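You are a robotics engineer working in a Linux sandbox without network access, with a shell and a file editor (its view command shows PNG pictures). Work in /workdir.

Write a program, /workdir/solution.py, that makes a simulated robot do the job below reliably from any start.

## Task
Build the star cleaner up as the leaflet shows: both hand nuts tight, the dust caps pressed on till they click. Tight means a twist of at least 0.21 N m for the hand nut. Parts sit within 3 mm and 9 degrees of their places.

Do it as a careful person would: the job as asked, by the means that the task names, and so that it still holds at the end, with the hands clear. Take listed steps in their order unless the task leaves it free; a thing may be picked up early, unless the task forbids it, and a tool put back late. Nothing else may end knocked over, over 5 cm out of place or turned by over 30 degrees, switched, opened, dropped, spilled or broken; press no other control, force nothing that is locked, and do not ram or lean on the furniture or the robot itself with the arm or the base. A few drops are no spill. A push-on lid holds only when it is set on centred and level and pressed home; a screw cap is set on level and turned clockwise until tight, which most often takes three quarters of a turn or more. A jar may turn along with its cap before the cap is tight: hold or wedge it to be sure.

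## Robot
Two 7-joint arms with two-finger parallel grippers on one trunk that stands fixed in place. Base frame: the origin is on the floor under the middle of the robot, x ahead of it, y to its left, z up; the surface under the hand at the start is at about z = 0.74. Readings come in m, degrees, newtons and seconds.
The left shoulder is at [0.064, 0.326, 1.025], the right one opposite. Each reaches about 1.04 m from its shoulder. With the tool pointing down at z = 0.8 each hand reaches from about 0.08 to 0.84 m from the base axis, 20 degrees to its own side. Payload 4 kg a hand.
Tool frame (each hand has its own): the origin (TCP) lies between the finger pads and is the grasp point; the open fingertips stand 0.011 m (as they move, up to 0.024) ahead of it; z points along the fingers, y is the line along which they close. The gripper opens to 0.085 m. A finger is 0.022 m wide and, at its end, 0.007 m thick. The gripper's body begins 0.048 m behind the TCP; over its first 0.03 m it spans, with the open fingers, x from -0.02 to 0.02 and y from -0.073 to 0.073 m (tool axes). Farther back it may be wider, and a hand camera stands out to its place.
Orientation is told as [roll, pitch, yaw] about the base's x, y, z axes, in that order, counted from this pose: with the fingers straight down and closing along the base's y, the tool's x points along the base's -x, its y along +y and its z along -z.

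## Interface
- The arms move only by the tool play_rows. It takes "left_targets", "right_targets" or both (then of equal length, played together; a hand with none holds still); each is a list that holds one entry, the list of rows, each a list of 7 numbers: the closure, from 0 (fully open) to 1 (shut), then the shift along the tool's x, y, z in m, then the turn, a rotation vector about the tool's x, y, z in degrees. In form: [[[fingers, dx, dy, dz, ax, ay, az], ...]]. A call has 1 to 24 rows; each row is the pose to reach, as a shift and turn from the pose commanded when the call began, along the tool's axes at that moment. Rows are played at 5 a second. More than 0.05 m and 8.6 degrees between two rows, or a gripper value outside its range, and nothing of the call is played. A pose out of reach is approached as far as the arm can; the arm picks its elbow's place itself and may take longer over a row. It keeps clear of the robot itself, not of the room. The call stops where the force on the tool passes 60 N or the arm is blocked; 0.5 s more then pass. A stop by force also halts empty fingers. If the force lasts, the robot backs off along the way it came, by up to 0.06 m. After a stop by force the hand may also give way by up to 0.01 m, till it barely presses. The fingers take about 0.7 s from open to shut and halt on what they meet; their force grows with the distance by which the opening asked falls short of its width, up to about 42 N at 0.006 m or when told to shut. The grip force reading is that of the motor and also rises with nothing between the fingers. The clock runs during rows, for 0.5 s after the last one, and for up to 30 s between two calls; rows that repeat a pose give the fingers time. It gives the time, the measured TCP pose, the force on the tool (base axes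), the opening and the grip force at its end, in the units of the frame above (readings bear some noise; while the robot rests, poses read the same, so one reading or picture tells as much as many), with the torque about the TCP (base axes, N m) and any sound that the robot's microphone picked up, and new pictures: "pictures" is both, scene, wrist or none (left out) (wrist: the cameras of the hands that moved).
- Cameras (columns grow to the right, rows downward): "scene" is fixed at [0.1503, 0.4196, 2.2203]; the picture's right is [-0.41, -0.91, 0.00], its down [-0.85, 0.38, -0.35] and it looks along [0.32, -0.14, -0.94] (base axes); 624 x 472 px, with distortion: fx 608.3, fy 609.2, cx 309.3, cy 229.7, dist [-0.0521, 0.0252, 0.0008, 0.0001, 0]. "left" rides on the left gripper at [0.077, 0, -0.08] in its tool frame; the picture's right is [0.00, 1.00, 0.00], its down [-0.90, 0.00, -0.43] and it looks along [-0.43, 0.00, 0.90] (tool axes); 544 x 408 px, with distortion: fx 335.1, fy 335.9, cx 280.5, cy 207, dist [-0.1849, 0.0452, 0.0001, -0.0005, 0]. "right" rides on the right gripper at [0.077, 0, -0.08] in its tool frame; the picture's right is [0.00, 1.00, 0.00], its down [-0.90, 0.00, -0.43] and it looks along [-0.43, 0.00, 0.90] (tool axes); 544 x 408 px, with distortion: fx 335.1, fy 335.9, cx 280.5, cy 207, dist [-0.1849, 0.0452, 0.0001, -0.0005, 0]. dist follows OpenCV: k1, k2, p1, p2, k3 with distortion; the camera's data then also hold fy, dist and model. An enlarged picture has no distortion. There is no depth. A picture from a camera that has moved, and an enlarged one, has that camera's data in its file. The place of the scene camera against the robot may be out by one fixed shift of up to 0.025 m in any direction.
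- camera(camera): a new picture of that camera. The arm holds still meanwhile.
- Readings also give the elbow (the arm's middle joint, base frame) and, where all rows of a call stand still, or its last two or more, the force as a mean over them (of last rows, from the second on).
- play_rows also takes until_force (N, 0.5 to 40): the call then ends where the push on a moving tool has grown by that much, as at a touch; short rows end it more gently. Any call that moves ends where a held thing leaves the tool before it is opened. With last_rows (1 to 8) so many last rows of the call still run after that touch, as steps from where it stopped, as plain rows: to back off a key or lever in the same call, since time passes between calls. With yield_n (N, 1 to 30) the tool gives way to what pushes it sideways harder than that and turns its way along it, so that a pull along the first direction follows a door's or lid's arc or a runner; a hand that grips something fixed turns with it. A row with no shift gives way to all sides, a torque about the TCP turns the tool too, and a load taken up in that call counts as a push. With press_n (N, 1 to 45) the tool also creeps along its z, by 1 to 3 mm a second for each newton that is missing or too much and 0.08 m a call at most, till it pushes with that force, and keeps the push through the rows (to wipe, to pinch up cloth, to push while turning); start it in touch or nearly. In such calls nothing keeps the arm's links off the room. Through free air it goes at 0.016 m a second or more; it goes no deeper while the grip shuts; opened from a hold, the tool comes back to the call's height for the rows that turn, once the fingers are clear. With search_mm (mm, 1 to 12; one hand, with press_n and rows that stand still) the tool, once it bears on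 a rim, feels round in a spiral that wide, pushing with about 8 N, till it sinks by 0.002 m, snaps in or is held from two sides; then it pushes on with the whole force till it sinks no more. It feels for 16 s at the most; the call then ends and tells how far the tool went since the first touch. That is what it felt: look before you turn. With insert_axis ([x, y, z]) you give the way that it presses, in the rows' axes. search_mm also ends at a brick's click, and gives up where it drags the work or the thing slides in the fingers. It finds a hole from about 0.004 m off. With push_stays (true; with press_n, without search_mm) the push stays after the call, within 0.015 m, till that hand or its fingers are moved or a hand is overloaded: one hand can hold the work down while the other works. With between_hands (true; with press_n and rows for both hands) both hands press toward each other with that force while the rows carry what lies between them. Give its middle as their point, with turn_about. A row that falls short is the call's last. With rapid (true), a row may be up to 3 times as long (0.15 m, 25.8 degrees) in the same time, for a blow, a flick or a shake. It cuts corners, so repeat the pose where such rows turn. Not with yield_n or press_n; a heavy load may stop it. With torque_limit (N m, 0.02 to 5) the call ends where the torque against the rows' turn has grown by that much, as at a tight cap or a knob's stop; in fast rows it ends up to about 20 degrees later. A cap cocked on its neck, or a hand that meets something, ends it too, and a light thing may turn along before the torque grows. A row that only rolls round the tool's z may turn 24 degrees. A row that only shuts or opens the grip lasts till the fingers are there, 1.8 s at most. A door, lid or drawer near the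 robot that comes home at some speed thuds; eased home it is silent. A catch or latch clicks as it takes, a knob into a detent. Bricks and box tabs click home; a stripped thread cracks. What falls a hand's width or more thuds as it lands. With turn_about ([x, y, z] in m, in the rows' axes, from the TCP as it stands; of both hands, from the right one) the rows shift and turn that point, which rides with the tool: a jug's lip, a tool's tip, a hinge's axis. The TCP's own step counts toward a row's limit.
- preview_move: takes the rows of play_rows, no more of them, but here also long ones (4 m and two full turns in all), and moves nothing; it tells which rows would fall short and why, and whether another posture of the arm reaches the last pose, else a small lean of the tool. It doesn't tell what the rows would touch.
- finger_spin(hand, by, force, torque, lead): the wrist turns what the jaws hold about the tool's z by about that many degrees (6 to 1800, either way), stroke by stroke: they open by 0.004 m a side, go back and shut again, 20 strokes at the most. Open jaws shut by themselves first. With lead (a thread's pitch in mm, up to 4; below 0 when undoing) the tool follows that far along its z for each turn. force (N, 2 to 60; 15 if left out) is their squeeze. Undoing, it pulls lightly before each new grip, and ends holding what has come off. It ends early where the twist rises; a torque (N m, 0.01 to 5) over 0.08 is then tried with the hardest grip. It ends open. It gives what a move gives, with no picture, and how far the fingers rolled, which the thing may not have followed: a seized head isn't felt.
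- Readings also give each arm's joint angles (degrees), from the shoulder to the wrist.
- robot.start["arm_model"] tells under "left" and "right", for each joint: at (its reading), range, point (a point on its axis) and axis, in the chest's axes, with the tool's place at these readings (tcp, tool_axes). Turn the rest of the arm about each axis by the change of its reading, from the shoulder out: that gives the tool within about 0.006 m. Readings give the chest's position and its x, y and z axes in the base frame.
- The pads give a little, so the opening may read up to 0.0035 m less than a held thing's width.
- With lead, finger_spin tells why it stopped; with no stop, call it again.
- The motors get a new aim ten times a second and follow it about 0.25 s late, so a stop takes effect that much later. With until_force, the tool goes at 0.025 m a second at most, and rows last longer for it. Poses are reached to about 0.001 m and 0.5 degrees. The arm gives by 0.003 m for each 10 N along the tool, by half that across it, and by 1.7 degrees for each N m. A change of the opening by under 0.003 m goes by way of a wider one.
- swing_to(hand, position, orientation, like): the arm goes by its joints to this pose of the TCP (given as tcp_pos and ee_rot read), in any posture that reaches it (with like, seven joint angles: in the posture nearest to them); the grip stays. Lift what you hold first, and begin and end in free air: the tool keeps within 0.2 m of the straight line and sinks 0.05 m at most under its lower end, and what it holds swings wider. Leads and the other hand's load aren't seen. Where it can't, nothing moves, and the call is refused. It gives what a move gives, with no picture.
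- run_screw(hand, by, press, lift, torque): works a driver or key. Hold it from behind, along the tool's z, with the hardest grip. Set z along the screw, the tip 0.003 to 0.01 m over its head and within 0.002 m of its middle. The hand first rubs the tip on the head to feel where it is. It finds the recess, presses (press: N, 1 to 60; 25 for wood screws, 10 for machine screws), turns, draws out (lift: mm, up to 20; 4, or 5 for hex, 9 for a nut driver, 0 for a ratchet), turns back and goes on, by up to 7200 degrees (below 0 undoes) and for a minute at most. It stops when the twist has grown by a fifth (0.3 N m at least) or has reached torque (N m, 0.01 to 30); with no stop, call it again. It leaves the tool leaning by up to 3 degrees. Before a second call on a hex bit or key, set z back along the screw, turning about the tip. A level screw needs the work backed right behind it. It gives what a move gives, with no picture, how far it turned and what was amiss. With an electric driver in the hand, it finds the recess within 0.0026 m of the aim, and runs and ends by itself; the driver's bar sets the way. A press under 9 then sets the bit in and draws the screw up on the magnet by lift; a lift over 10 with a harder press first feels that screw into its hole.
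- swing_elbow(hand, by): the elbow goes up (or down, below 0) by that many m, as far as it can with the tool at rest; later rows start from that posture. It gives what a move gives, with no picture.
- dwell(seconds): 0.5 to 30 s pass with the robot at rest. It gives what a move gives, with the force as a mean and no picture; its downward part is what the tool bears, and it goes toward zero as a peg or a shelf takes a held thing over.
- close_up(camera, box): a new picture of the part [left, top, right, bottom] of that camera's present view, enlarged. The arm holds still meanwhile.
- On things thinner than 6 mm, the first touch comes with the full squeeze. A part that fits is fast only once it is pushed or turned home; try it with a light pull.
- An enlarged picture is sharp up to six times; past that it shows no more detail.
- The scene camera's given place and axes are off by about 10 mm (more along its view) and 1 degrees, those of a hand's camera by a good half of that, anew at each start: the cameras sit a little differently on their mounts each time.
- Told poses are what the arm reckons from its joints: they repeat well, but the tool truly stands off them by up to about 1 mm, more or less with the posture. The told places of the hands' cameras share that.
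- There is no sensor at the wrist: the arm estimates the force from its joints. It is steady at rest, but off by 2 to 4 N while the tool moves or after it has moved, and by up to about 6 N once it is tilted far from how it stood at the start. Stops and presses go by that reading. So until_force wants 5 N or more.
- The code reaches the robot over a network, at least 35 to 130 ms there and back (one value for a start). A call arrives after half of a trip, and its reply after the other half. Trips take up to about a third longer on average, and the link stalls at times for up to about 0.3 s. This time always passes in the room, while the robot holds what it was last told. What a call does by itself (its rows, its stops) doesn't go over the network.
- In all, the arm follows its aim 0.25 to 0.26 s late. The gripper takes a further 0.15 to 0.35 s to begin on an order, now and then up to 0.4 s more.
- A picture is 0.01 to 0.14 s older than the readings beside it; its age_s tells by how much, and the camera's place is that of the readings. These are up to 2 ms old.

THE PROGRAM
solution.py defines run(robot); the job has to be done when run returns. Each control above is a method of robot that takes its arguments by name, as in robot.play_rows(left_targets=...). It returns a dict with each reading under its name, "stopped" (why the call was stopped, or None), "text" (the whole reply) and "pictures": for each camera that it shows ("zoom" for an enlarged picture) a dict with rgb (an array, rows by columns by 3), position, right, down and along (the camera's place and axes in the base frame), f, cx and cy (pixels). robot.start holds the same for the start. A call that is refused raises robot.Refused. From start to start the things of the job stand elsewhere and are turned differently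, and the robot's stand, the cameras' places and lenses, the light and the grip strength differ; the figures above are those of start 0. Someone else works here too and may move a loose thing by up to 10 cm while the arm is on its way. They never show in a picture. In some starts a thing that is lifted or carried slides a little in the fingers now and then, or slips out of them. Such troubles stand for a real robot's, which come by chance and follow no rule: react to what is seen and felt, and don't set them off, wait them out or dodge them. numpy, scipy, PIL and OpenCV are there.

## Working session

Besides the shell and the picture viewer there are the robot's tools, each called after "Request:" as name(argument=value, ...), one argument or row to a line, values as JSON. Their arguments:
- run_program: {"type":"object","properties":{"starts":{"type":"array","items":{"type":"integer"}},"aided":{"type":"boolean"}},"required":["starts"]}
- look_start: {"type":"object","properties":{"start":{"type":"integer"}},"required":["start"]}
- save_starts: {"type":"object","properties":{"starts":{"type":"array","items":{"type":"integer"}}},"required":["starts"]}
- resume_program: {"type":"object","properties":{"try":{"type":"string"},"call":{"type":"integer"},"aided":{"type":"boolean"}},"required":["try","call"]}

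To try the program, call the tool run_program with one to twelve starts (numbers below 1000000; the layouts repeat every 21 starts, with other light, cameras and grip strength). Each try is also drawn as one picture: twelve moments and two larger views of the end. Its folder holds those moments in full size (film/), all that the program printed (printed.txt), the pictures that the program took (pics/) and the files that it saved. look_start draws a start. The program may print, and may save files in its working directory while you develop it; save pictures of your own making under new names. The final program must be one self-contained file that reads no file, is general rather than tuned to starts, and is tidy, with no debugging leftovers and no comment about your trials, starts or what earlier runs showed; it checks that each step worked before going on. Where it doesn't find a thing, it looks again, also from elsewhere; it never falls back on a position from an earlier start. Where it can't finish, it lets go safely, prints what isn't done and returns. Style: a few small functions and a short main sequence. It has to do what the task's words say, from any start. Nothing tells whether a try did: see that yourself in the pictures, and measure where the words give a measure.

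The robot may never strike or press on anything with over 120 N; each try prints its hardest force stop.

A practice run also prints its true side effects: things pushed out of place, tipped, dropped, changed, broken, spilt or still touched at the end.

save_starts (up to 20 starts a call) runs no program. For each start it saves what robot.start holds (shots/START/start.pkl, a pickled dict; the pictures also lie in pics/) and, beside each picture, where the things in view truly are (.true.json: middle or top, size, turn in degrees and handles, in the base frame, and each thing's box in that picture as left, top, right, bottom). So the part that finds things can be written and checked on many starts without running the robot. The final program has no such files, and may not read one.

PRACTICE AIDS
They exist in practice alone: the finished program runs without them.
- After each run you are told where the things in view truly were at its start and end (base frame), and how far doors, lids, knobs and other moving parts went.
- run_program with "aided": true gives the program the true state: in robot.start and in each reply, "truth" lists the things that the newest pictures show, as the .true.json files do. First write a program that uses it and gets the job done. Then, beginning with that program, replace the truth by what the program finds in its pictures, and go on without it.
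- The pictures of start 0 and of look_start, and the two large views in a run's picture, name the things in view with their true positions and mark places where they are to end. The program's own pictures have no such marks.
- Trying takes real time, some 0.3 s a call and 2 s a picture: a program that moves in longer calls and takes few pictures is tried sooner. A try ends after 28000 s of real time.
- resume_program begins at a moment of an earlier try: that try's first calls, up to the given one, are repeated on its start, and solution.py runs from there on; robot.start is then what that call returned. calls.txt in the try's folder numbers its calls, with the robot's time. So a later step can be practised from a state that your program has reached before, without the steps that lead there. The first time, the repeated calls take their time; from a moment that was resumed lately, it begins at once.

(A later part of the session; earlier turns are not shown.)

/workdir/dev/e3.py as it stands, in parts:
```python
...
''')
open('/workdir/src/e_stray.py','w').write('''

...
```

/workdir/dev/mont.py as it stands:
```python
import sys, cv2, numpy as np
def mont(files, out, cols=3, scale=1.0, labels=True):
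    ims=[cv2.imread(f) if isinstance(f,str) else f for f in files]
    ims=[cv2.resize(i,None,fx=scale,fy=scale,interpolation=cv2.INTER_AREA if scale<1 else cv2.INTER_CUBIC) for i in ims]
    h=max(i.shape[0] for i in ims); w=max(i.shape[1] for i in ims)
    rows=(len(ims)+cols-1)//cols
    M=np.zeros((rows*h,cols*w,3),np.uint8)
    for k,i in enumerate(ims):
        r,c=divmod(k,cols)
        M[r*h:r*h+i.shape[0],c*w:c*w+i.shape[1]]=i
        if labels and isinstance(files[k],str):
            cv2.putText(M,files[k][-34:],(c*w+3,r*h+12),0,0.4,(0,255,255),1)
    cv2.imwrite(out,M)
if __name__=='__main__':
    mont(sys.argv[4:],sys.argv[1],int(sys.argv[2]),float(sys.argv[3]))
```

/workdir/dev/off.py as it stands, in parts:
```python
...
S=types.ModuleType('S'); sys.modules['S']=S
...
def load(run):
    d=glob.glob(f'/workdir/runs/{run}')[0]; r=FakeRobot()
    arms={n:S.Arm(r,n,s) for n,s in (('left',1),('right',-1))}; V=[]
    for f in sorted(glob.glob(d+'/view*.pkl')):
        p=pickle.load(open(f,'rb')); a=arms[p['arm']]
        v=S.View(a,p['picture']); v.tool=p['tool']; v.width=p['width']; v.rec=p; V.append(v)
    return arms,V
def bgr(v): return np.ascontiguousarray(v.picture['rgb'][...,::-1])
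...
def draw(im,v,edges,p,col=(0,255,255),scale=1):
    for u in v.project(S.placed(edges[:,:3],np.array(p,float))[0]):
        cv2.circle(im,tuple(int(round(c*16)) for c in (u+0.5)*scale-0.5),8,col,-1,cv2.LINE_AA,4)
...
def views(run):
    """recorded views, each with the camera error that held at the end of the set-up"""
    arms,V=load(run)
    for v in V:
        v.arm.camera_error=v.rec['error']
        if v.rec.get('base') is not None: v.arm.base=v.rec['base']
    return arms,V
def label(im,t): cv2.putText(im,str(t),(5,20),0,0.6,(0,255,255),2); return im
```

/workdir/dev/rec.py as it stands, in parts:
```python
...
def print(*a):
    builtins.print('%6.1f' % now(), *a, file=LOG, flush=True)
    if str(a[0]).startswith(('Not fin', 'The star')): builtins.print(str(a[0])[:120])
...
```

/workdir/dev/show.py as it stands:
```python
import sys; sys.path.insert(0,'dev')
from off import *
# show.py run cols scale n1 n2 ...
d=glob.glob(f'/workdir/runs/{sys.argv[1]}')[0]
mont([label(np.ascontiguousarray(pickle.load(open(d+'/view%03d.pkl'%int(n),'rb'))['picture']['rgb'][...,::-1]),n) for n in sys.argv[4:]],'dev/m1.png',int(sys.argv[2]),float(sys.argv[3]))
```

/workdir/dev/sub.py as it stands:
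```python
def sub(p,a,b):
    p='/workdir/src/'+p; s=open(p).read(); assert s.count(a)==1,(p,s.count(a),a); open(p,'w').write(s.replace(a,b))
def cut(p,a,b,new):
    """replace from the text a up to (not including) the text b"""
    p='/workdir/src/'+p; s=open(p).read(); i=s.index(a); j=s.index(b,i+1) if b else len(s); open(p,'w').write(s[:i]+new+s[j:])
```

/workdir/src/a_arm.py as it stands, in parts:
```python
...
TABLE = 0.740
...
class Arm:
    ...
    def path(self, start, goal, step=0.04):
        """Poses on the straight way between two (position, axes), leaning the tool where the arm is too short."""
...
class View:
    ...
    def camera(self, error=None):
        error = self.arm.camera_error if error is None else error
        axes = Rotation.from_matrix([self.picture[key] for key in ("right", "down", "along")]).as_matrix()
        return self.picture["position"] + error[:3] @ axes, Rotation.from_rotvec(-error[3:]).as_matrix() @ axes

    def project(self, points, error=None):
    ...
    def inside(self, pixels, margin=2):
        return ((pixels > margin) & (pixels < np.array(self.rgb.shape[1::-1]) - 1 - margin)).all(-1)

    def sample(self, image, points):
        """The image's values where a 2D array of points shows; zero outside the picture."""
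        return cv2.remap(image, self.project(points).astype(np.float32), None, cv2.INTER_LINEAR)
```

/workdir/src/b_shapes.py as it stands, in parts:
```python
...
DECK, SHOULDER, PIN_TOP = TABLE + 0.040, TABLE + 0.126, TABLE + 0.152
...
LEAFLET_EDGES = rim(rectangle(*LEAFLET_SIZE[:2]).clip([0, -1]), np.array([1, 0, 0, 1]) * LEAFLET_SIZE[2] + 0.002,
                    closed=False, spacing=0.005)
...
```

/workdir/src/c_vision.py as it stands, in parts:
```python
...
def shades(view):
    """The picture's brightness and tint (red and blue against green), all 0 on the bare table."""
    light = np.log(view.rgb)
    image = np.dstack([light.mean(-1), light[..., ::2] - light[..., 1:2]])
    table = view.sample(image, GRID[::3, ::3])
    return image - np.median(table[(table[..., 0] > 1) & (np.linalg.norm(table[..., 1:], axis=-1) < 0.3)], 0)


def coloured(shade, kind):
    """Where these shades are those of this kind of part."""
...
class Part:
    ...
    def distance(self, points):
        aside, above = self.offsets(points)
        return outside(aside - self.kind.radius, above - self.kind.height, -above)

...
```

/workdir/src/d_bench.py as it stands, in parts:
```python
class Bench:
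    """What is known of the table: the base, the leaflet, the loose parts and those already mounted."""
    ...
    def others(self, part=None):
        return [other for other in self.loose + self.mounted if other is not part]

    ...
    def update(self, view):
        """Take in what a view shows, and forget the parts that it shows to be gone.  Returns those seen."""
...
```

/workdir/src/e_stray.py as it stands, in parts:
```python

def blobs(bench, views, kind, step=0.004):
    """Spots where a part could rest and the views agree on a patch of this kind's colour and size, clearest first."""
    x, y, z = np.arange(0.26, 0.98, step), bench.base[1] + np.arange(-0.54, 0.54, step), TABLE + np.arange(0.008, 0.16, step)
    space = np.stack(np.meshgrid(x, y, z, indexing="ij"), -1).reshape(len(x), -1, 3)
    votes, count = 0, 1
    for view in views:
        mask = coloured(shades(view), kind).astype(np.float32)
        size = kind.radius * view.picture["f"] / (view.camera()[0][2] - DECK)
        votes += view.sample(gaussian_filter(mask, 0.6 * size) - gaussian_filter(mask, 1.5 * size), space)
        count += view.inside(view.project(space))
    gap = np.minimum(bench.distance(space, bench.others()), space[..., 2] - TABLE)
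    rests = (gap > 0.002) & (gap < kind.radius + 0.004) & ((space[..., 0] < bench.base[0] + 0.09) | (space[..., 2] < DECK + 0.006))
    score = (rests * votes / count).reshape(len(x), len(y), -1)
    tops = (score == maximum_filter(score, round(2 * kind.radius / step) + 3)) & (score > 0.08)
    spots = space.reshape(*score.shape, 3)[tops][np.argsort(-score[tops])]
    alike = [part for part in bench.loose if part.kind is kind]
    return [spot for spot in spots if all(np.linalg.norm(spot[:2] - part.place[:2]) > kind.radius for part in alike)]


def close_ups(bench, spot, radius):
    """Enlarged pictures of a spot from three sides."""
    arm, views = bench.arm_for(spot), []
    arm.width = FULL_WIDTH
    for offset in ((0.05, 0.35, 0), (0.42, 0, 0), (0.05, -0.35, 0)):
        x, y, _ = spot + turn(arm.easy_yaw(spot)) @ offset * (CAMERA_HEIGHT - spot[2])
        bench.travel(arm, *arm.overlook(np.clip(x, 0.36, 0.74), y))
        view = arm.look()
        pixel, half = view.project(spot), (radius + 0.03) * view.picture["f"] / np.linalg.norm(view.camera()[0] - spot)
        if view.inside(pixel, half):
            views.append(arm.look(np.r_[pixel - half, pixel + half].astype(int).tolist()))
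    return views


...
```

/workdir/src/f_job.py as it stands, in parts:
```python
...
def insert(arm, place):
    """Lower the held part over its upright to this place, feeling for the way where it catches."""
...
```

```bash
cd /workdir; cat dev/off.py dev/stray_test.py dev/plan_test.py | head -150; cat dev/ev.sh dev/win.sh; grep -n "base \[" runs/023_start44/log.txt | cut -c1-300
```

```text
"""offline helpers: load the program's parts and recorded views"""
import glob, pickle, sys, json, re, numpy as np, cv2, types
sys.path.insert(0,'/workdir/dev')
from mont import mont
np.set_printoptions(precision=4,suppress=True,linewidth=170)
S=types.ModuleType('S'); sys.modules['S']=S
exec(compile(''.join(open(f).read() for f in sorted(glob.glob('/workdir/src/*.py'))),'solution','exec'),S.__dict__)
class FakeRobot:
    def __init__(s): s.start=pickle.load(open('/workdir/shots/1/start.pkl','rb'))
def load(run):
    d=glob.glob(f'/workdir/runs/{run}')[0]; r=FakeRobot()
    arms={n:S.Arm(r,n,s) for n,s in (('left',1),('right',-1))}; V=[]
    for f in sorted(glob.glob(d+'/view*.pkl')):
        p=pickle.load(open(f,'rb')); a=arms[p['arm']]
        v=S.View(a,p['picture']); v.tool=p['tool']; v.width=p['width']; v.rec=p; V.append(v)
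    return arms,V
def bgr(v): return np.ascontiguousarray(v.picture['rgb'][...,::-1])
def truth(s):
    T={}
    for c in ('scene','left','right'):
        for t in json.load(open(f'/workdir/shots/{s}/pics/000_{c}.true.json'))['things']: T[(t['name'],tuple(t['centre']))]=t
    return list(T.values())
def draw(im,v,edges,p,col=(0,255,255),scale=1):
    for u in v.project(S.placed(edges[:,:3],np.array(p,float))[0]):
        cv2.circle(im,tuple(int(round(c*16)) for c in (u+0.5)*scale-0.5),8,col,-1,cv2.LINE_AA,4)
def calibrated(s):
    arms,V=load(f'014_start{s}'); C={**pickle.load(open('/workdir/dev/cal0.pkl','rb')),**pickle.load(open('/workdir/dev/cal6.pkl','rb'))}
    for n,a in arms.items(): a.camera_error=C[s,n]
    return arms,V
YB={0:0.08,1:-0.02,2:-0.02,3:-0.07,4:0.08,5:0.28,6:-0.12,7:-0.07,8:-0.02,9:-0.07,10:-0.07}
def views(run):
    """recorded views, each with the camera error that held at the end of the set-up"""
    arms,V=load(run)
    for v in V:
        v.arm.camera_error=v.rec['error']
        if v.rec.get('base') is not None: v.arm.base=v.rec['base']
    return arms,V
def label(im,t): cv2.putText(im,str(t),(5,20),0,0.6,(0,255,255),2); return im
import sys,time; sys.path.insert(0,'dev')
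from off import *
run=sys.argv[1]; arms,V=views(run)
l=[x for x in open(f'runs/{run}/log.txt') if ' base [' in x][0]
base,leaf=[np.array(re.findall(r'[-\d.]+',t),float) for t in re.findall(r'\[([-\d. ]+)\]',l)[:2]]
b=S.Bench([arms['left'],arms['right']],base,leaf)
W=[V[i] for i in eval(sys.argv[2])]
for v in W: b.update(v)
print([(p.kind.name[:8],p.place[:2].round(3).tolist(),round(p.quality,2)) for p in sorted(b.loose,key=lambda p:p.kind.name)])
for kind in (S.ORANGE,S.BLUE,S.RING,S.NUT,S.CAP):
    t=time.time(); B=S.blobs(b,W,kind); print(kind.name,len(B),round(time.time()-t,1),B[:6].round(3).tolist())
import sys,time; sys.path.insert(0,'dev')
from off import *
def bench_of(s):
    arms,V=calibrated(s); A=[arms['left'],arms['right']]
    vs=sorted([v for v in V if v.tool[0][2]>1 and v.tool[0][0]>0.6],key=lambda v:abs(v.tool[0][1]-YB[s]))
    base=np.array([0.6745,YB[s],0.74,0]); b=S.Bench(A,base,S.find_leaflet(vs[:2],base))
    for v in V:
        if v.tool[0][2]>1: b.update(v)
    return b
import os
B={}
if os.path.exists('dev/benches.pkl'): B=pickle.load(open('dev/benches.pkl','rb'))
else:
    for s in range(11):
        b=bench_of(s); B[s]=(b.base,b.leaflet,[(p.kind.name,p.place) for p in b.loose])
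    pickle.dump(B,open('dev/benches.pkl','wb'))
K={k.name:k for k in (S.ORANGE,S.BLUE,S.RING,S.BAR,S.NUT,S.CAP)}
def make(s):
    r=FakeRobot(); b=S.Bench([S.Arm(r,'left',1),S.Arm(r,'right',-1)],*B[s][:2]); b.loose=[S.Part(K[n],p.copy()) for n,p in B[s][2]]; return b
if __name__=='__main__':
  for s in range(11):
    b=make(s); fin=[S.seat(b.base,*st) for st in S.plan()]; out=[]; t=time.time()
    for p in b.loose:
        best=lambda o:max([g for a in b.arms for g in S.grasps(b,a,p,True,o)],key=lambda g:g.score,default=None)
        g,f=best(()),best(fin)
        if f is None or f.score<0.012: out.append('%s(%.3f,%.3f) now %s fin %s'%(p.kind.name,*p.place[:2],g and '%.4f/l%d/r%.0f/z%.0f'%(g.score,g.lean,g.room*1e3,g.shift[2]*1e3),f and '%.4f'%f.score))
    print(s,len(b.loose),round(time.time()-t,1),out)
#!/bin/bash
# ev.sh RUN_startS [from] [to]: the events of a run
awk -v a=${2:-0} -v b=${3:-99999} '$1+0>=a && $1+0<=b' /workdir/runs/$1/log.txt | grep -E "DROP|Setback|> recover|< examine|set_right|> take|> mount|Not fin|Trace|cpu|rake|drag|< free" | sed -e 's/ star wheel//g; s/spacer //g; s/bridge //g; s/hand nut/nut/g; s/dust cap/cap/g; s/  */ /g; s/\(\.[0-9][0-9][0-9]\)[0-9]*/\1/g' | cut -c1-${4:-170}
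#!/bin/bash
# win.sh RUN_startS from to
awk -v a=$2 -v b=$3 '$1+0>=a && $1+0<=b' /workdir/runs/$1/log.txt | sed -e 's/stopped in row [0-9]* (\w* hand): the force on the tool changed by as much as was asked; the commanded pose now lies on the row.s line, as far along as the tool got/FORCE/g' -e 's/ star wheel//g; s/spacer //g; s/bridge //g; s/hand nut/nut/g; s/dust cap/cap/g; s/  */ /g; s/the commanded pose is now the measured one//; s/\[[-0-9., ]*\]$//' | grep -v "< free_place\|> free_place" | cut -c1-${4:-200}
4:  21.4   find_base [-1.6 -0.4  0.   0.1] 0.85
6:  29.4   find_base [-3.6 -1.1  0.   0.2] 0.72
31: 128.5   find_base [-1.8 -0.2  0.   0. ] 0.83
40: 177.1 base [ 0.6744 -0.021   0.74    0.    ] leaflet [ 0.8287 -0.0221  0.74   -0.3889] [(array([ 0.6743, -0.02  ,  0.7396,  0.1944]), array([-0.0003,  0.0038,  0.0029, -0.0041, -0.0014,  0.0025])), (array([ 0.674 , -0.0209,  0.74  , -0.1667]), array([ 0.0014, -0.0012, -0.0082, -0.0061, -0.0086, 
```

```bash
cd /workdir; cat > dev/mem_test.py <<'E'
import sys,time,resource,tracemalloc; sys.path.insert(0,'dev')
from off import *
run=sys.argv[1]; arms,V=views(run)
l=[x for x in open(f'runs/{run}/log.txt') if ' base [' in x and 'find_base' not in x][0]
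base,leaf=[np.array(re.findall(r'[-\d.]+',t),float) for t in re.findall(r'\[([-\d. ]+)\]',l)[:2]]
b=S.Bench([arms['left'],arms['right']],base,leaf)
W=[V[i] for i in eval(sys.argv[2])]
tracemalloc.start()
def peak(n):
    print(n,[round(x/1e6) for x in tracemalloc.get_traced_memory()], round(time.time()-T,1)); tracemalloc.reset_peak()
T=time.time()
for v in W: b.update(v)
peak('update'); print(len(b.loose))
B=S.blobs(b,W,S.ORANGE); peak('blobs'); print(np.round(B[:6],3))
E
python3 dev/mem_test.py 023_start44 "range(33,41)"
```

```text
update [43, 100] 5.7
16
blobs [43, 834] 9.6
[[ 0.676 -0.025  0.796]]
```

```bash
cd /workdir; python3 - <<'E'
import sys; sys.path.insert(0,'dev')
from sub import *
cut('src/e_stray.py','def blobs(','def close_ups(','''def blobs(bench, views, kind, step=0.004):
    """Spots where a part could rest and the views agree on a patch of this kind's colour and size, clearest first."""
    x, y, z = np.arange(0.26, 0.98, step), bench.base[1] + np.arange(-0.54, 0.54, step), TABLE + np.arange(0.008, 0.18, step)
    space = np.stack(np.meshgrid(x, y, z, indexing="ij"), -1)
    votes, count = 0, 1
    for view in views:
        mask = coloured(shades(view), kind).astype(np.float32)
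        size = kind.radius * view.picture["f"] / (view.camera()[0][2] - DECK)
        patches = gaussian_filter(mask, 0.6 * size) - gaussian_filter(mask, 1.5 * size)
        votes += np.array([view.sample(patches, layer) for layer in space])
        count += np.array([view.inside(view.project(layer)) for layer in space], np.uint8)
    score = votes / count
    likely = score > 0.08
    spots = space[likely]
    gap = np.minimum(bench.distance(spots, bench.others()), spots[:, 2] - TABLE)
    score[likely] *= (gap > 0.002) & (gap < kind.radius + 0.004) & ((spots[:, 0] < bench.base[0] + 0.09) | (spots[:, 2] < DECK + 0.006))
    tops = (score == maximum_filter(score, round(2 * kind.radius / step) + 3)) & (score > 0.08)
    alike = [part for part in bench.loose if part.kind is kind]
    return [spot for spot in space[tops][np.argsort(-score[tops])]
            if all(np.linalg.norm(spot[:2] - part.place[:2]) > kind.radius for part in alike)]


''')
E
sed -n 1,32p src/e_stray.py | tail -12; python3 dev/mem_test.py 023_start44 "range(33,41)"; dev/ev.sh 023_start51 | tail -42
```

```text
def close_ups(bench, spot, radius):
    """Enlarged pictures of a spot from three sides."""
    arm, views = bench.arm_for(spot), []
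    arm.width = FULL_WIDTH
    for offset in ((0.05, 0.35, 0), (0.42, 0, 0), (0.05, -0.35, 0)):
        x, y, _ = spot + turn(arm.easy_yaw(spot)) @ offset * (CAMERA_HEIGHT - spot[2])
        bench.travel(arm, *arm.overlook(np.clip(x, 0.36, 0.74), y))
        view = arm.look()
        pixel, half = view.project(spot), (radius + 0.03) * view.picture["f"] / np.linalg.norm(view.camera()[0] - spot)
        if view.inside(pixel, half):
            views.append(arm.look(np.r_[pixel - half, pixel + half].astype(int).tolist()))
update [43, 100] 5.9
16
blobs [43, 834] 10.2
[[ 0.676 -0.025  0.796]]
1102.0 > mount bar 0 0.866
1102.0 > rake bar[0.899, 0.285, 0.74, 75.780] q0.84
1138.3 > take G(left bar[0.769, 0.317, 0.74, 75.877] q1.00 yaw 256 lean 0 room 0.016 sh [0. 0. 0.] sc 0.018)
1146.0 < free_place bar[0.58, 0.150, 0.74, 10.945] q1.00
1167.7 > take G(right bar[0.580, 0.150, 0.74, 11.123] q1.00 yaw 191 lean 0 room 0.016 sh [0. 0. 0.] sc 0.019)
1178.5 DROP bar [-0.008 0.019 0.202] lean 0 13 15
1186.7 Setback: the bar is not in its place.
1186.7 > recover bar [ 0.674 -0.069 0.866 90.037 ]
1223.0 > mount bar 0 0.866
1231.3 Setback: the bar is not where it was.
1231.3 > recover bar [ 0.569 -0.071 0.74 81.758]
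1235.3 > mount bar 0 0.866
1239.6 Setback: the bar is not where it was.
1239.6 > recover bar [ 0.568 -0.070 0.74 81.508]
1243.6 > mount bar 0 0.866
1247.9 Setback: the bar is not where it was.
1247.9 > recover bar [ 0.568 -0.070 0.74 81.508]
1251.9 > mount bar 0 0.866
1256.1 Setback: the bar is not where it was.
1256.1 > recover bar [ 0.568 -0.070 0.74 81.484]
1260.0 > mount bar 0 0.866
1264.3 Setback: the bar is not where it was.
1264.3 > recover bar [ 0.568 -0.070 0.74 81.508]
1268.2 > mount bar 0 0.866
1272.5 Setback: the bar is not where it was.
1272.5 > recover bar [ 0.568 -0.070 0.74 81.508]
1276.4 > mount bar 0 0.866
1280.7 Setback: the bar is not where it was.
1280.7 > recover bar [ 0.568 -0.070 0.74 81.508]
1284.6 > mount bar 0 0.866
1288.8 Setback: the bar is not where it was.
1288.8 > recover bar [ 0.568 -0.070 0.74 81.508]
1292.8 > mount bar 0 0.866
1297.1 Setback: the bar is not where it was.
1297.1 > recover bar [ 0.568 -0.070 0.74 81.508]
1301.1 > mount bar 0 0.866
1305.4 Setback: the bar is not where it was.
1305.4 > recover bar [ 0.568 -0.070 0.74 81.508]
1309.4 > mount bar 0 0.866
1313.7 Setback: the bar is not where it was.
1313.7 Not finished: the bar is not where it was. Not yet in place: bar, nut, nut, cap, cap
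1321.4 cpu 197.787Traceback (most recent call last):
  File "<stdin>", line 3, in <module>
  File "/workdir/dev/sub.py", line 5, in cut
    p='/workdir/src/'+p; s=open(p).read(); i=s.index(a); j=s.index(b,i+1) if b else len(s); open(p,'w').write(s[:i]+new+s[j:])
                           ~~~~^^^
FileNotFoundError: [Errno 2] No such file or directory: '/workdir/src/src/e_stray.py'
```

```bash
cd /workdir; cat dev/sub.py; python3 - <<'E'
import sys; sys.path.insert(0,'dev')
from sub import *
cut('e_stray.py','def blobs(','def close_ups(','''def blobs(bench, views, kind, step=0.004):
    """Spots where a part could rest and the views agree on a patch of this kind's colour and size, clearest first."""
    x, y, z = np.arange(0.26, 0.98, step), bench.base[1] + np.arange(-0.54, 0.54, step), TABLE + np.arange(0.008, 0.18, step)
    space = np.stack(np.meshgrid(x, y, z, indexing="ij"), -1)
    votes, count = 0, 1
    for view in views:
        mask = coloured(shades(view), kind).astype(np.float32)
        size = kind.radius * view.picture["f"] / (view.camera()[0][2] - DECK)
        patches = gaussian_filter(mask, 0.6 * size) - gaussian_filter(mask, 1.5 * size)
        votes += np.array([view.sample(patches, layer) for layer in space])
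        count += np.array([view.inside(view.project(layer)) for layer in space], np.uint8)
    score = votes / count
    likely = score > 0.08
    spots = space[likely]
    gap = np.minimum(bench.distance(spots, bench.others()), spots[:, 2] - TABLE)
    score[likely] *= (gap > 0.002) & (gap < kind.radius + 0.004) & ((spots[:, 0] < bench.base[0] + 0.09) | (spots[:, 2] < DECK + 0.006))
    tops = (score == maximum_filter(score, round(2 * kind.radius / step) + 3)) & (score > 0.08)
    alike = [part for part in bench.loose if part.kind is kind]
    return [spot for spot in space[tops][np.argsort(-score[tops])]
            if all(np.linalg.norm(spot[:2] - part.place[:2]) > kind.radius for part in alike)]


''')
E
python3 dev/mem_test.py 023_start44 "range(33,41)"; dev/win.sh 023_start51 1220 1245
```

```text
def sub(p,a,b):
    p='/workdir/src/'+p; s=open(p).read(); assert s.count(a)==1,(p,s.count(a),a); open(p,'w').write(s.replace(a,b))
def cut(p,a,b,new):
    """replace from the text a up to (not including) the text b"""
    p='/workdir/src/'+p; s=open(p).read(); i=s.index(a); j=s.index(b,i+1) if b else len(s); open(p,'w').write(s[:i]+new+s[j:])
update [43, 100] 5.6
16
blobs [43, 143] 8.5
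[[ 0.676 -0.025  0.796]
 [ 0.688 -0.145  0.916]]
1220.1 view 164 overlook right [ 0.665 -0.424 1.045] [ 0. 25. 171.] 
1223.0 view 165 overlook right [ 0.665 -0.198 1.046] [ 0. 25. -168.] 
1223.0 > mount bar 0 0.866
1223.0 > pick G(right bar[0.5693, -0.0711, 0.74, 81.7584] q0.76 yaw 262 lean 42 room 0.016 sh [0. 0. 0.] sc 0.0012) True
1231.3 view 166 look_again right [ 0.567 -0.081 0.848] [ 0. 42. -98.] 
1231.3 Setback: the bar is not where it was.
1231.3 > recover bar 
1235.3 view 167 overlook right [ 0.507 -0.088 1.045] [ 0. 25. -152.] 
1235.3 > mount bar 0 0.866
1235.3 > pick G(right bar[0.5685, -0.0708, 0.74, 81.5086] q0.99 yaw 262 lean 39 room 0.016 sh [0. 0. 0.] sc 0.0008) True
1239.6 view 168 look_again right [ 0.567 -0.08 0.848] [ 0. 39. -98.] 
1239.6 Setback: the bar is not where it was.
1239.6 > recover bar 
1243.6 view 169 overlook right [ 0.507 -0.088 1.045] [ -0. 25. -151.] 
1243.6 > mount bar 0 0.866
1243.6 > pick G(right bar[0.5687, -0.0709, 0.74, 81.5086] q0.99 yaw 262 lean 39 room 0.016 sh [0. 0. 0.] sc 0.0007) True
```

```bash
cd /workdir; python3 dev/show.py 023_start51 2 1 167 168; python3 dev/show.py 023_start51 2 1 167 168 >/dev/null; ls dev/m1.png
```

```text
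dev/m1.png
```

View /workdir/dev/m1.png

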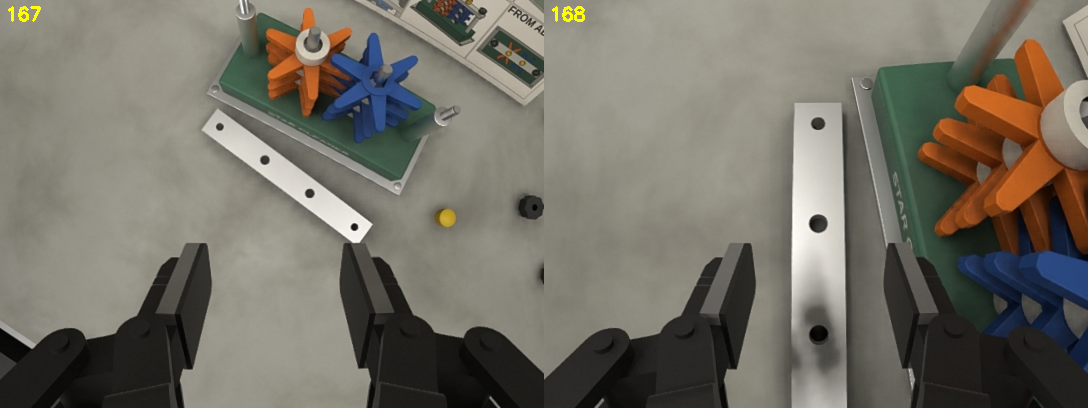

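```bash
cd /workdir; dev/ev.sh 023_start49 | tail -12; grep " view " runs/023_start49/log.txt | tail -28 | cut -c1-80 | awk 'NR%3==1'; echo; dev/ev.sh 023_start50 | grep -A14 DROP | head -120 | cut -c1-150
```

```text
1043.1 > take G(right ring[0.559, -0.027, 0.74, 0.0] q0.97 yaw 225 lean 0 room 0.016 sh [0. 0. 0.] sc 0.019)
1062.7 > mount bar 0 0.866
1075.3 > take G(left bar[0.722, 0.305, 0.74, -68.929] q1.00 yaw 111 lean 0 room 0.016 sh [0. 0. 0.] sc 0.018)
1082.9 < free_place bar[0.56, 0.171, 0.74, -17.580] q1.00
1103.9 > take G(right bar[0.560, 0.173, 0.74, -17.527] q1.00 yaw 162 lean 0 room 0.016 sh [0. 0. 0.] sc 0.018)
1116.5 DROP bar [-0.014 0.032 0.213 ] lean 12 15 18
1119.7 Setback: the bar slipped out of the fingers.
1119.7 > recover bar [ 0.659 -0.036 0.953 0. ]
1233.3 > mount bar 0 0.866
1233.3 > recover bar
1338.0 Not finished: no bar was found. Not yet in place: bar, nut, nut, cap, cap
1346.0 cpu 164.775
1223.8   view 182 overlook right [ 0.306 -0.241  1.045] [   0.   25. -160.] [7.8
1233.3   view 185 overlook right [ 0.624 -0.234  1.045] [   0.   25. -170.] [5.9
1248.8   view 188 overlook left [0.667 0.066 1.045] [  0.  25. 156.] [-125.6, -6
1261.4   view 191 overlook right [ 0.346 -0.418  1.045] [  0.  25. 163.] [-11.0,
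1277.2   view 194 overlook left [0.384 0.331 1.045] [   0.   25. -179.] [-108.1,
1286.6   view 197 overlook left [0.704 0.332 1.045] [   0.   25. -180.] [-146.7,
1300.2   view 200 overlook right [ 0.705 -0.384  1.045] [ -0.  25. 175.] [-3.5, 
1315.8   view 203 overlook left [0.316 0.038 1.044] [  0.  25. 131.] [-80.8, -62
1328.5   view 206 overlook right [ 0.306 -0.241  1.045] [   0.   25. -160.] [10.
1338.0   view 209 overlook right [ 0.625 -0.234  1.045] [   0.   25. -171.] [7.5

 204.2 DROP orange [-0.079 0.191 0.098] lean 0 9 19
 207.3 Setback: the orange slipped out of the fingers.
 207.3 > recover orange [0.596 0.172 0.838 0. ]
 220.5 < examine orange tilt 0[0.596, 0.171, 0.74, 27.805] q0.99
 220.5 > mount orange 0.033 0.78
 234.7 > take G(left orange[0.639, 0.281, 0.74, 27.754] q0.98 yaw 148 lean 0 room 0.016 sh [0. 0. 0.] sc 0.019)
 244.5 Setback: the fingers did not close on the orange.
 244.5 > recover orange [ 0.639 0.281 0.74 27.754]
 256.8 < examine orange tilt 0[0.665, 0.377, 0.74, 25.216] q0.99
 256.8 > mount orange 0.033 0.78
 272.4 > take G(left orange[0.665, 0.377, 0.74, 25.343] q0.99 yaw 205 lean 0 room 0.016 sh [0. 0. 0.] sc 0.019)
 297.1 > mount ring -0.033 0.78
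 309.3 > take G(right ring[0.580, -0.200, 0.74, 0.0] q0.96 yaw 195 lean 0 room 0.016 sh [0. 0. 0.] sc 0.020)
 318.9 DROP ring [-0.052 -0.114 0.162 ] lean 0 6 13
 321.6 Setback: the ring slipped out of the fingers.
 321.6 > recover ring [ 0.622 -0.134 0.902 0. ]
 334.6 < examine ring tilt 0[0.546, -0.183, 0.74, 0.0] q0.96
 334.6 > mount ring -0.033 0.78
 342.6 > take G(right ring[0.545, -0.183, 0.74, 0.0] q0.95 yaw 195 lean 0 room 0.016 sh [0. 0. 0.] sc 0.020)
 365.2 > mount blue -0.033 0.794
 370.5 > take G(right blue[0.646, -0.410, 0.74, 23.097] q0.99 yaw 143 lean 0 room 0.016 sh [0. 0. 0.] sc 0.019)
 395.5 > mount ring 0.033 0.794
 409.0 > take G(left ring[0.455, -0.045, 0.74, 0.0] q0.91 yaw 135 lean 0 room 0.016 sh [0. 0. 0.] sc 0.020)
 420.4 DROP ring [-0.073 0.013 0.153] lean 30 8 13
 423.3 Setback: the ring slipped out of the fingers.
 423.3 > recover ring [ 0.601 -0.006 0.893 0. ]
 445.0 < examine ring tilt 0[0.586, -0.329, 0.740, 0.0] q0.96
 445.0 > mount ring 0.033 0.794
 458.7 > take G(left ring[0.512, -0.090, 0.74, 0.0] q0.93 yaw 135 lean 0 room 0.016 sh [0. 0. 0.] sc 0.019)
 480.7 > mount orange 0.033 0.808
 485.0 > take G(left orange[0.491, 0.169, 0.74, -18.057] q0.98 yaw 162 lean 0 room 0.016 sh [0. 0. 0.] sc 0.019)
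 508.1 > mount ring -0.033 0.808
 519.9 > take G(right ring[0.585, -0.329, 0.74, 0.0] q0.94 yaw 180 lean 0 room 0.016 sh [0. 0. 0.] sc 0.020)
 543.0 > mount blue -0.033 0.822
 548.4 > take G(right blue[0.503, -0.391, 0.74, -29.527] q0.99 yaw 150 lean 0 room 0.016 sh [0. 0. 0.] sc 0.019)
 560.8 DROP blue [-0.070 -0.171 0.144] lean 30 11 19
 564.1 Setback: the blue slipped out of the fingers.
 564.1 > recover blue [ 0.605 -0.190 0.884 0. ]
 576.2 < examine blue tilt 0[0.625, -0.175, 0.741, 44.784] q0.97
 576.2 > mount blue -0.033 0.822
 590.9 > take G(right blue[0.675, -0.260, 0.74, 0.865] q0.98 yaw 181 lean 0 room 0.016 sh [0. 0. 0.] sc 0.019)
 614.6 > mount ring 0.033 0.822
 628.1 > take G(left ring[0.381, -0.097, 0.74, 0.0] q0.86 yaw 120 lean 0 room 0.016 sh [0. 0. 0.] sc 0.019)
 640.1 DROP ring [-0.073 0.005 0.154] lean 30 11 16
 643.0 Setback: the ring slipped out of the fingers.
 643.0 > recover ring [ 0.601 -0.014 0.894 0. ]
 663.2 < examine ring tilt 0[0.576, -0.103, 0.740, 0.0] q0.94
 663.2 > mount ring 0.033 0.822
 679.2 > take G(left ring[0.387, -0.181, 0.74, 0.0] q0.88 yaw 120 lean 0 room 0.016 sh [0. 0. 0.] sc 0.019)
 702.3 > mount orange 0.033 0.836
 707.8 > take G(left orange[0.596, 0.172, 0.74, 27.874] q0.99 yaw 208 lean 0 room 0.016 sh [0. 0. 0.] sc 0.018)
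 720.1 DROP orange [-0.039 0.112 0.209] lean 30 10 19
 723.2 Setback: the orange slipped out of the fingers.
 723.2 > recover orange [0.635 0.092 0.949 0. ]
 773.4 < examine orange tilt 0[0.417, 0.171, 0.74, 59.8] q0.99
 773.4 > mount orange 0.033 0.836
 788.0 > take G(left orange[0.417, 0.171, 0.74, -0.285] q0.99 yaw 180 lean 0 room 0.016 sh [0. 0. 0.] sc 0.019)
 809.8 > mount ring -0.033 0.836
 823.2 > take G(right ring[0.576, -0.103, 0.74, 0.0] q0.95 yaw 150 lean 0 room 0.016 sh [0. 0. 0.] sc 0.015)
 836.9 DROP ring [-0.000 -0.033 0.202] lean 30 19 19
 845.6 Setback: the ring is not in its place.
 845.6 > recover ring [ 0.675 -0.053 0.835 89.986]
1143.2 < examine ring tilt 60[0.952, -0.147, 0.734, 175.622] q0.76
1143.2 > set_right ring tilt 60[0.952, -0.147, 0.734, 175.622] q0.76
1143.2 > drag ring tilt 60[0.952, -0.147, 0.74, 175.622] q0.76
1159.8 < set_right [ 0.952 -0.147 0.74 175.622]
1416.6 < examine ring tilt 75[0.826, -0.118, 0.751, 181.944] q0.71
1416.6 > set_right ring tilt 75[0.826, -0.118, 0.751, 181.944] q0.71
1416.6 > take G(right ring tilt 75[0.826, -0.118, 0.751, 181.944] q0.71 yaw 182 lean 15 room 0.009 sh [0.002 0. 0.014] sc 0.003) -0.012 0.01
1431.0 Setback: the fingers did not close on the ring.
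1431.0 > recover ring [ 0.826 -0.118 0.751 181.944 ]
1768.4 < examine ring tilt 60[0.950, -0.137, 0.741, 175.017] q0.80
1768.4 > set_right ring tilt 60[0.950, -0.137, 0.741, 175.017] q0.80
1768.4 > drag ring tilt 60[0.950, -0.137, 0.741, 175.017] q0.80
```

```bash
cd /workdir; grep " base \[" runs/023_start50/log.txt | grep -v find_base | cut -c1-120; dev/win.sh 023_start50 845 1165 150 | grep -E "examine|recover|drag|play" | head -50; grep " view " runs/023_start50/log.txt | awk '$1>1125 && $1<1145' | cut -c1-90;  grep " view " runs/023_start50/log.txt | awk '$1>836 && $1<880' | cut -c1-90; grep " view " runs/023_start49/log.txt | awk '$1>1116 && $1<1160' | cut -c1-90
```

```text
 180.4 base [ 0.6753 -0.0197  0.74    0.    ] leaflet [0.8172 0.0586 0.74   1.5556] [(array([ 0.6747, -0.0198,  0.7391, 
 845.6 > recover ring 
 903.9 > examine [3] ring 
 914.9 > examine [3] ring 
 931.1 > examine [3] ring 
 950.2 > examine [3] ring 
 960.4 > examine [3] ring 
 969.7 > examine [2] ring 
 982.2 > examine [3] ring 
 990.7 > examine [1] ring 
 999.0 > examine [3] ring 
1010.2 > examine [3] ring 
1075.3 > examine [3] ring 
1086.7 > examine [3] ring 
1096.5 > examine [3] ring 
1111.5 > examine [3] ring 
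1128.5 > examine [3] ring 
1143.2 > examine [1] ring 
1143.2 < examine ring tilt 60[0.9527, -0.1479, 0.7348, 175.6224] q0.76
1143.2 > drag ring tilt 60[0.9527, -0.1479, 0.74, 175.6224] q0.76
1126.4   view 224 close_ups left [0.65  0.207 1.045] [  0.  25. 168.] [-18.7, 32.2, -51.4,
1126.4   view 225 close_ups left [0.65  0.207 1.045] [  0.  25. 168.] [-18.7, 32.2, -51.4,
1128.5   view 226 close_ups left [0.704 0.299 1.045] [  0.  25. 177.] [-22.5, 37.2, -48.2,
1128.5   view 227 close_ups left [0.704 0.299 1.045] [  0.  25. 177.] [-22.5, 37.2, -48.2,
1138.7   view 228 close_ups right [ 0.704 -0.295  1.045] [   0.   25. -177.] [-149.1, -39.
1140.8   view 229 close_ups right [ 0.705 -0.192  1.045] [   0.   25. -168.] [-142.3, -40.
1143.2   view 230 close_ups right [ 0.708 -0.033  1.044] [   0.   25. -155.] [-136.8, -46.
1143.2   view 231 close_ups right [ 0.708 -0.033  1.044] [   0.   25. -155.] [-136.8, -46.
 842.0   view 120 look_down right [ 0.675 -0.053  0.947] [  0.  -0. -90.] [-148.0, -62.1, 
 843.8   view 121 look_down right [ 0.704 -0.054  0.947] [  2.   1. -90.] [-153.9, -66.8, 
 845.6   view 122 look_down right [ 0.645 -0.054  0.947] [  0.   0. -90.] [-142.6, -57.3, 
 849.1   view 123 overlook right [ 0.613 -0.068  1.045] [   0.   25. -154.] [-120.2, -38.6
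 856.4   view 124 overlook left [0.344 0.339 1.045] [  -0.   25. -178.] [-30.7, -21.6, -17
 859.2   view 125 overlook left [0.351 0.121 1.045] [  0.  25. 144.] [-16.5, -11.6, -41.6,
 862.7   view 126 overlook left [0.666 0.112 1.045] [  0.  25. 160.] [0.3, 33.4, -34.9, 72
 865.5   view 127 overlook left [0.664 0.34  1.045] [   0.   25. -179.] [-20.6, 27.1, -30.
 872.2   view 128 overlook right [ 0.35  -0.158  1.045] [   0.   25. -150.] [-60.4, -32.4,
 875.0   view 129 overlook right [ 0.344 -0.375  1.045] [ -0.  25. 171.] [-76.8, -29.0, -3
 878.5   view 130 overlook right [ 0.664 -0.377  1.044] [  0.  25. 176.] [-150.1, -37.0, -
1122.6   view 159 overlook right [ 0.598 -0.053  1.045] [  -0.   25. -152.] [13.0, 25.7, -
1129.8   view 160 overlook left [0.345 0.296 1.044] [  0.  25. 174.] [-39.1, -23.4, -26.6,
1132.7   view 161 overlook left [0.352 0.075 1.045] [ -0.  25. 139.] [-36.8, -10.0, -65.7,
1136.9   view 162 overlook left [0.667 0.066 1.044] [ -0.  25. 156.] [-130.4, -41.9, -119.
1139.8   view 163 overlook left [0.664 0.294 1.046] [ -0.  25. 176.] [-142.0, -36.4, -113.
1146.6   view 164 overlook right [ 0.348 -0.203  1.045] [   0.   25. -156.] [-0.4, -16.2, 
1149.6   view 165 overlook right [ 0.345 -0.418  1.045] [  0.  25. 163.] [-19.6, -17.9, -1
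1153.1   view 166 overlook right [ 0.664 -0.423  1.045] [  0.  25. 171.] [-12.5, 25.1, -5.
1156.1   view 167 overlook right [ 0.664 -0.196  1.045] [  -0.   25. -168.] [3.7, 26.8, -1
```

```bash
cd /workdir; python3 - <<'E'
import sys; sys.path.insert(0,'dev')
from off import *
arms,V=views('023_start50')
leaf=np.array([0.8172,0.0586,0.74,1.5556])
ims=[]
for i in (123,126,230,231,120):
    im=bgr(V[i]); draw(im,V[i],S.LEAFLET_EDGES[:,0],leaf); ims.append(label(cv2.resize(im,(544,408)),i))
arms,V=views('023_start49'); ims.append(label(bgr(V[159]),'49:159'))
cv2.imwrite('dev/m1.png',np.vstack([np.hstack(ims[:3]),np.hstack(ims[3:])]))
E
for r in runs/019_* runs/023_*; do echo $r $(grep " base \[" $r/log.txt | grep -v find_base | sed 's/\[(array.*//' ); done; python3 - <<'E'
import json,glob
for s in range(11):
    for t in json.load(open(f'/workdir/shots/{s}/pics/000_scene.true.json'))['things']:
        if 'leaf' in t['name']: print(s,t)
E
```

```text
runs/019_start21 182.0 base [ 0.6746 0.08 0.74 -0.0926] leaflet [ 0.8245 0.1083 0.74 -1.2593]
runs/019_start22 177.3 base [ 0.6743 -0.0189 0.74 -0.0926] leaflet [ 0.8326 -0.0195 0.74 -0.0926]
runs/019_start23 183.2 base [ 0.6733 -0.0206 0.74 -0.0926] leaflet [ 0.828 -0.0217 0.74 -0.287 ]
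runs/019_start24 176.7 base [ 0.6744 -0.0705 0.74 0. ] leaflet [ 0.8207 -0.1005 0.74 -1.1667]
runs/019_start25 180.9 base [0.6725 0.0801 0.74 0. ] leaflet [0.8131 0.0629 0.74 2.7222]
runs/019_start26 164.6 base [0.6742 0.2821 0.74 0.1852] leaflet [ 0.8281 0.2426 0.74 -0.787 ]
runs/019_start27 180.2 base [ 0.6735 -0.1222 0.74 -0.0926] leaflet [ 0.8278 -0.1634 0.74 1.8519] [(None, array([ 0.0016, 0.0008, -0.0043, 0.0069, -0.009 , -0.0057])), (array([ 0.6732, -0.1216, 0.7398, -0.1065]), array([-0.0005, -0.0055, 0.0067, 0.004 , -0.0033, -0.0008]))]
runs/019_start28 183.1 base [ 0.6738 -0.0688 0.74 0. ] leaflet [ 0.8205 -0.0694 0.74 1.1667]
runs/019_start29 179.0 base [ 0.6724 -0.0192 0.74 -0.0926] leaflet [0.8156 0.0586 0.74 1.463 ]
runs/019_start30 175.8 base [ 0.6747 -0.0714 0.74 0. ] leaflet [ 0.8166 -0.1025 0.74 -0.7778]
runs/019_start31 181.3 base [ 0.6742 -0.0708 0.74 -0.0926] leaflet [ 0.805 -0.0147 0.74 -5.1481]
runs/019_start46 187.4 base [0.6741 0.0799 0.74 0. ] leaflet [0.8142 0.0616 0.74 2.7222]
runs/023_start42 184.5 base [0.6744 0.0798 0.74 0.0926] leaflet [ 0.8234 0.1059 0.74 -1.0741]
runs/023_start44 177.1 base [ 0.6744 -0.021 0.74 0. ] leaflet [ 0.8287 -0.0221 0.74 -0.3889]
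runs/023_start45 180.3 base [ 0.6733 -0.0692 0.74 -0.0926] leaflet [ 0.8201 -0.0997 0.74 -1.2593]
runs/023_start47 171.2 base [0.6751 0.2795 0.74 0. ] leaflet [ 0.829 0.2395 0.74 -0.9722]
runs/023_start48 176.2 base [ 0.6729 -0.1188 0.74 0.0926] leaflet [ 0.8282 -0.1599 0.74 2.037 ] [(None, array([-0.0014, -0.0004, 0.0004, 0.0055, 0.0021, -0.0113])), (array([ 0.6732, -0.1185, 0.7393, 0.0093]), array([ 0.0024, -0.0014, 0.0063, 0.0005, 0.0016, -0.0038]))]
runs/023_start49 183.9 base [ 0.6742 -0.0684 0.74 0.0926] leaflet [ 0.8209 -0.0684 0.74 1.2593]
runs/023_start50 180.4 base [ 0.6753 -0.0197 0.74 0. ] leaflet [0.8172 0.0586 0.74 1.5556]
runs/023_start51 179.1 base [ 0.6742 -0.0696 0.74 0.0926] leaflet [ 0.8161 -0.1018 0.74 -0.6852]
```

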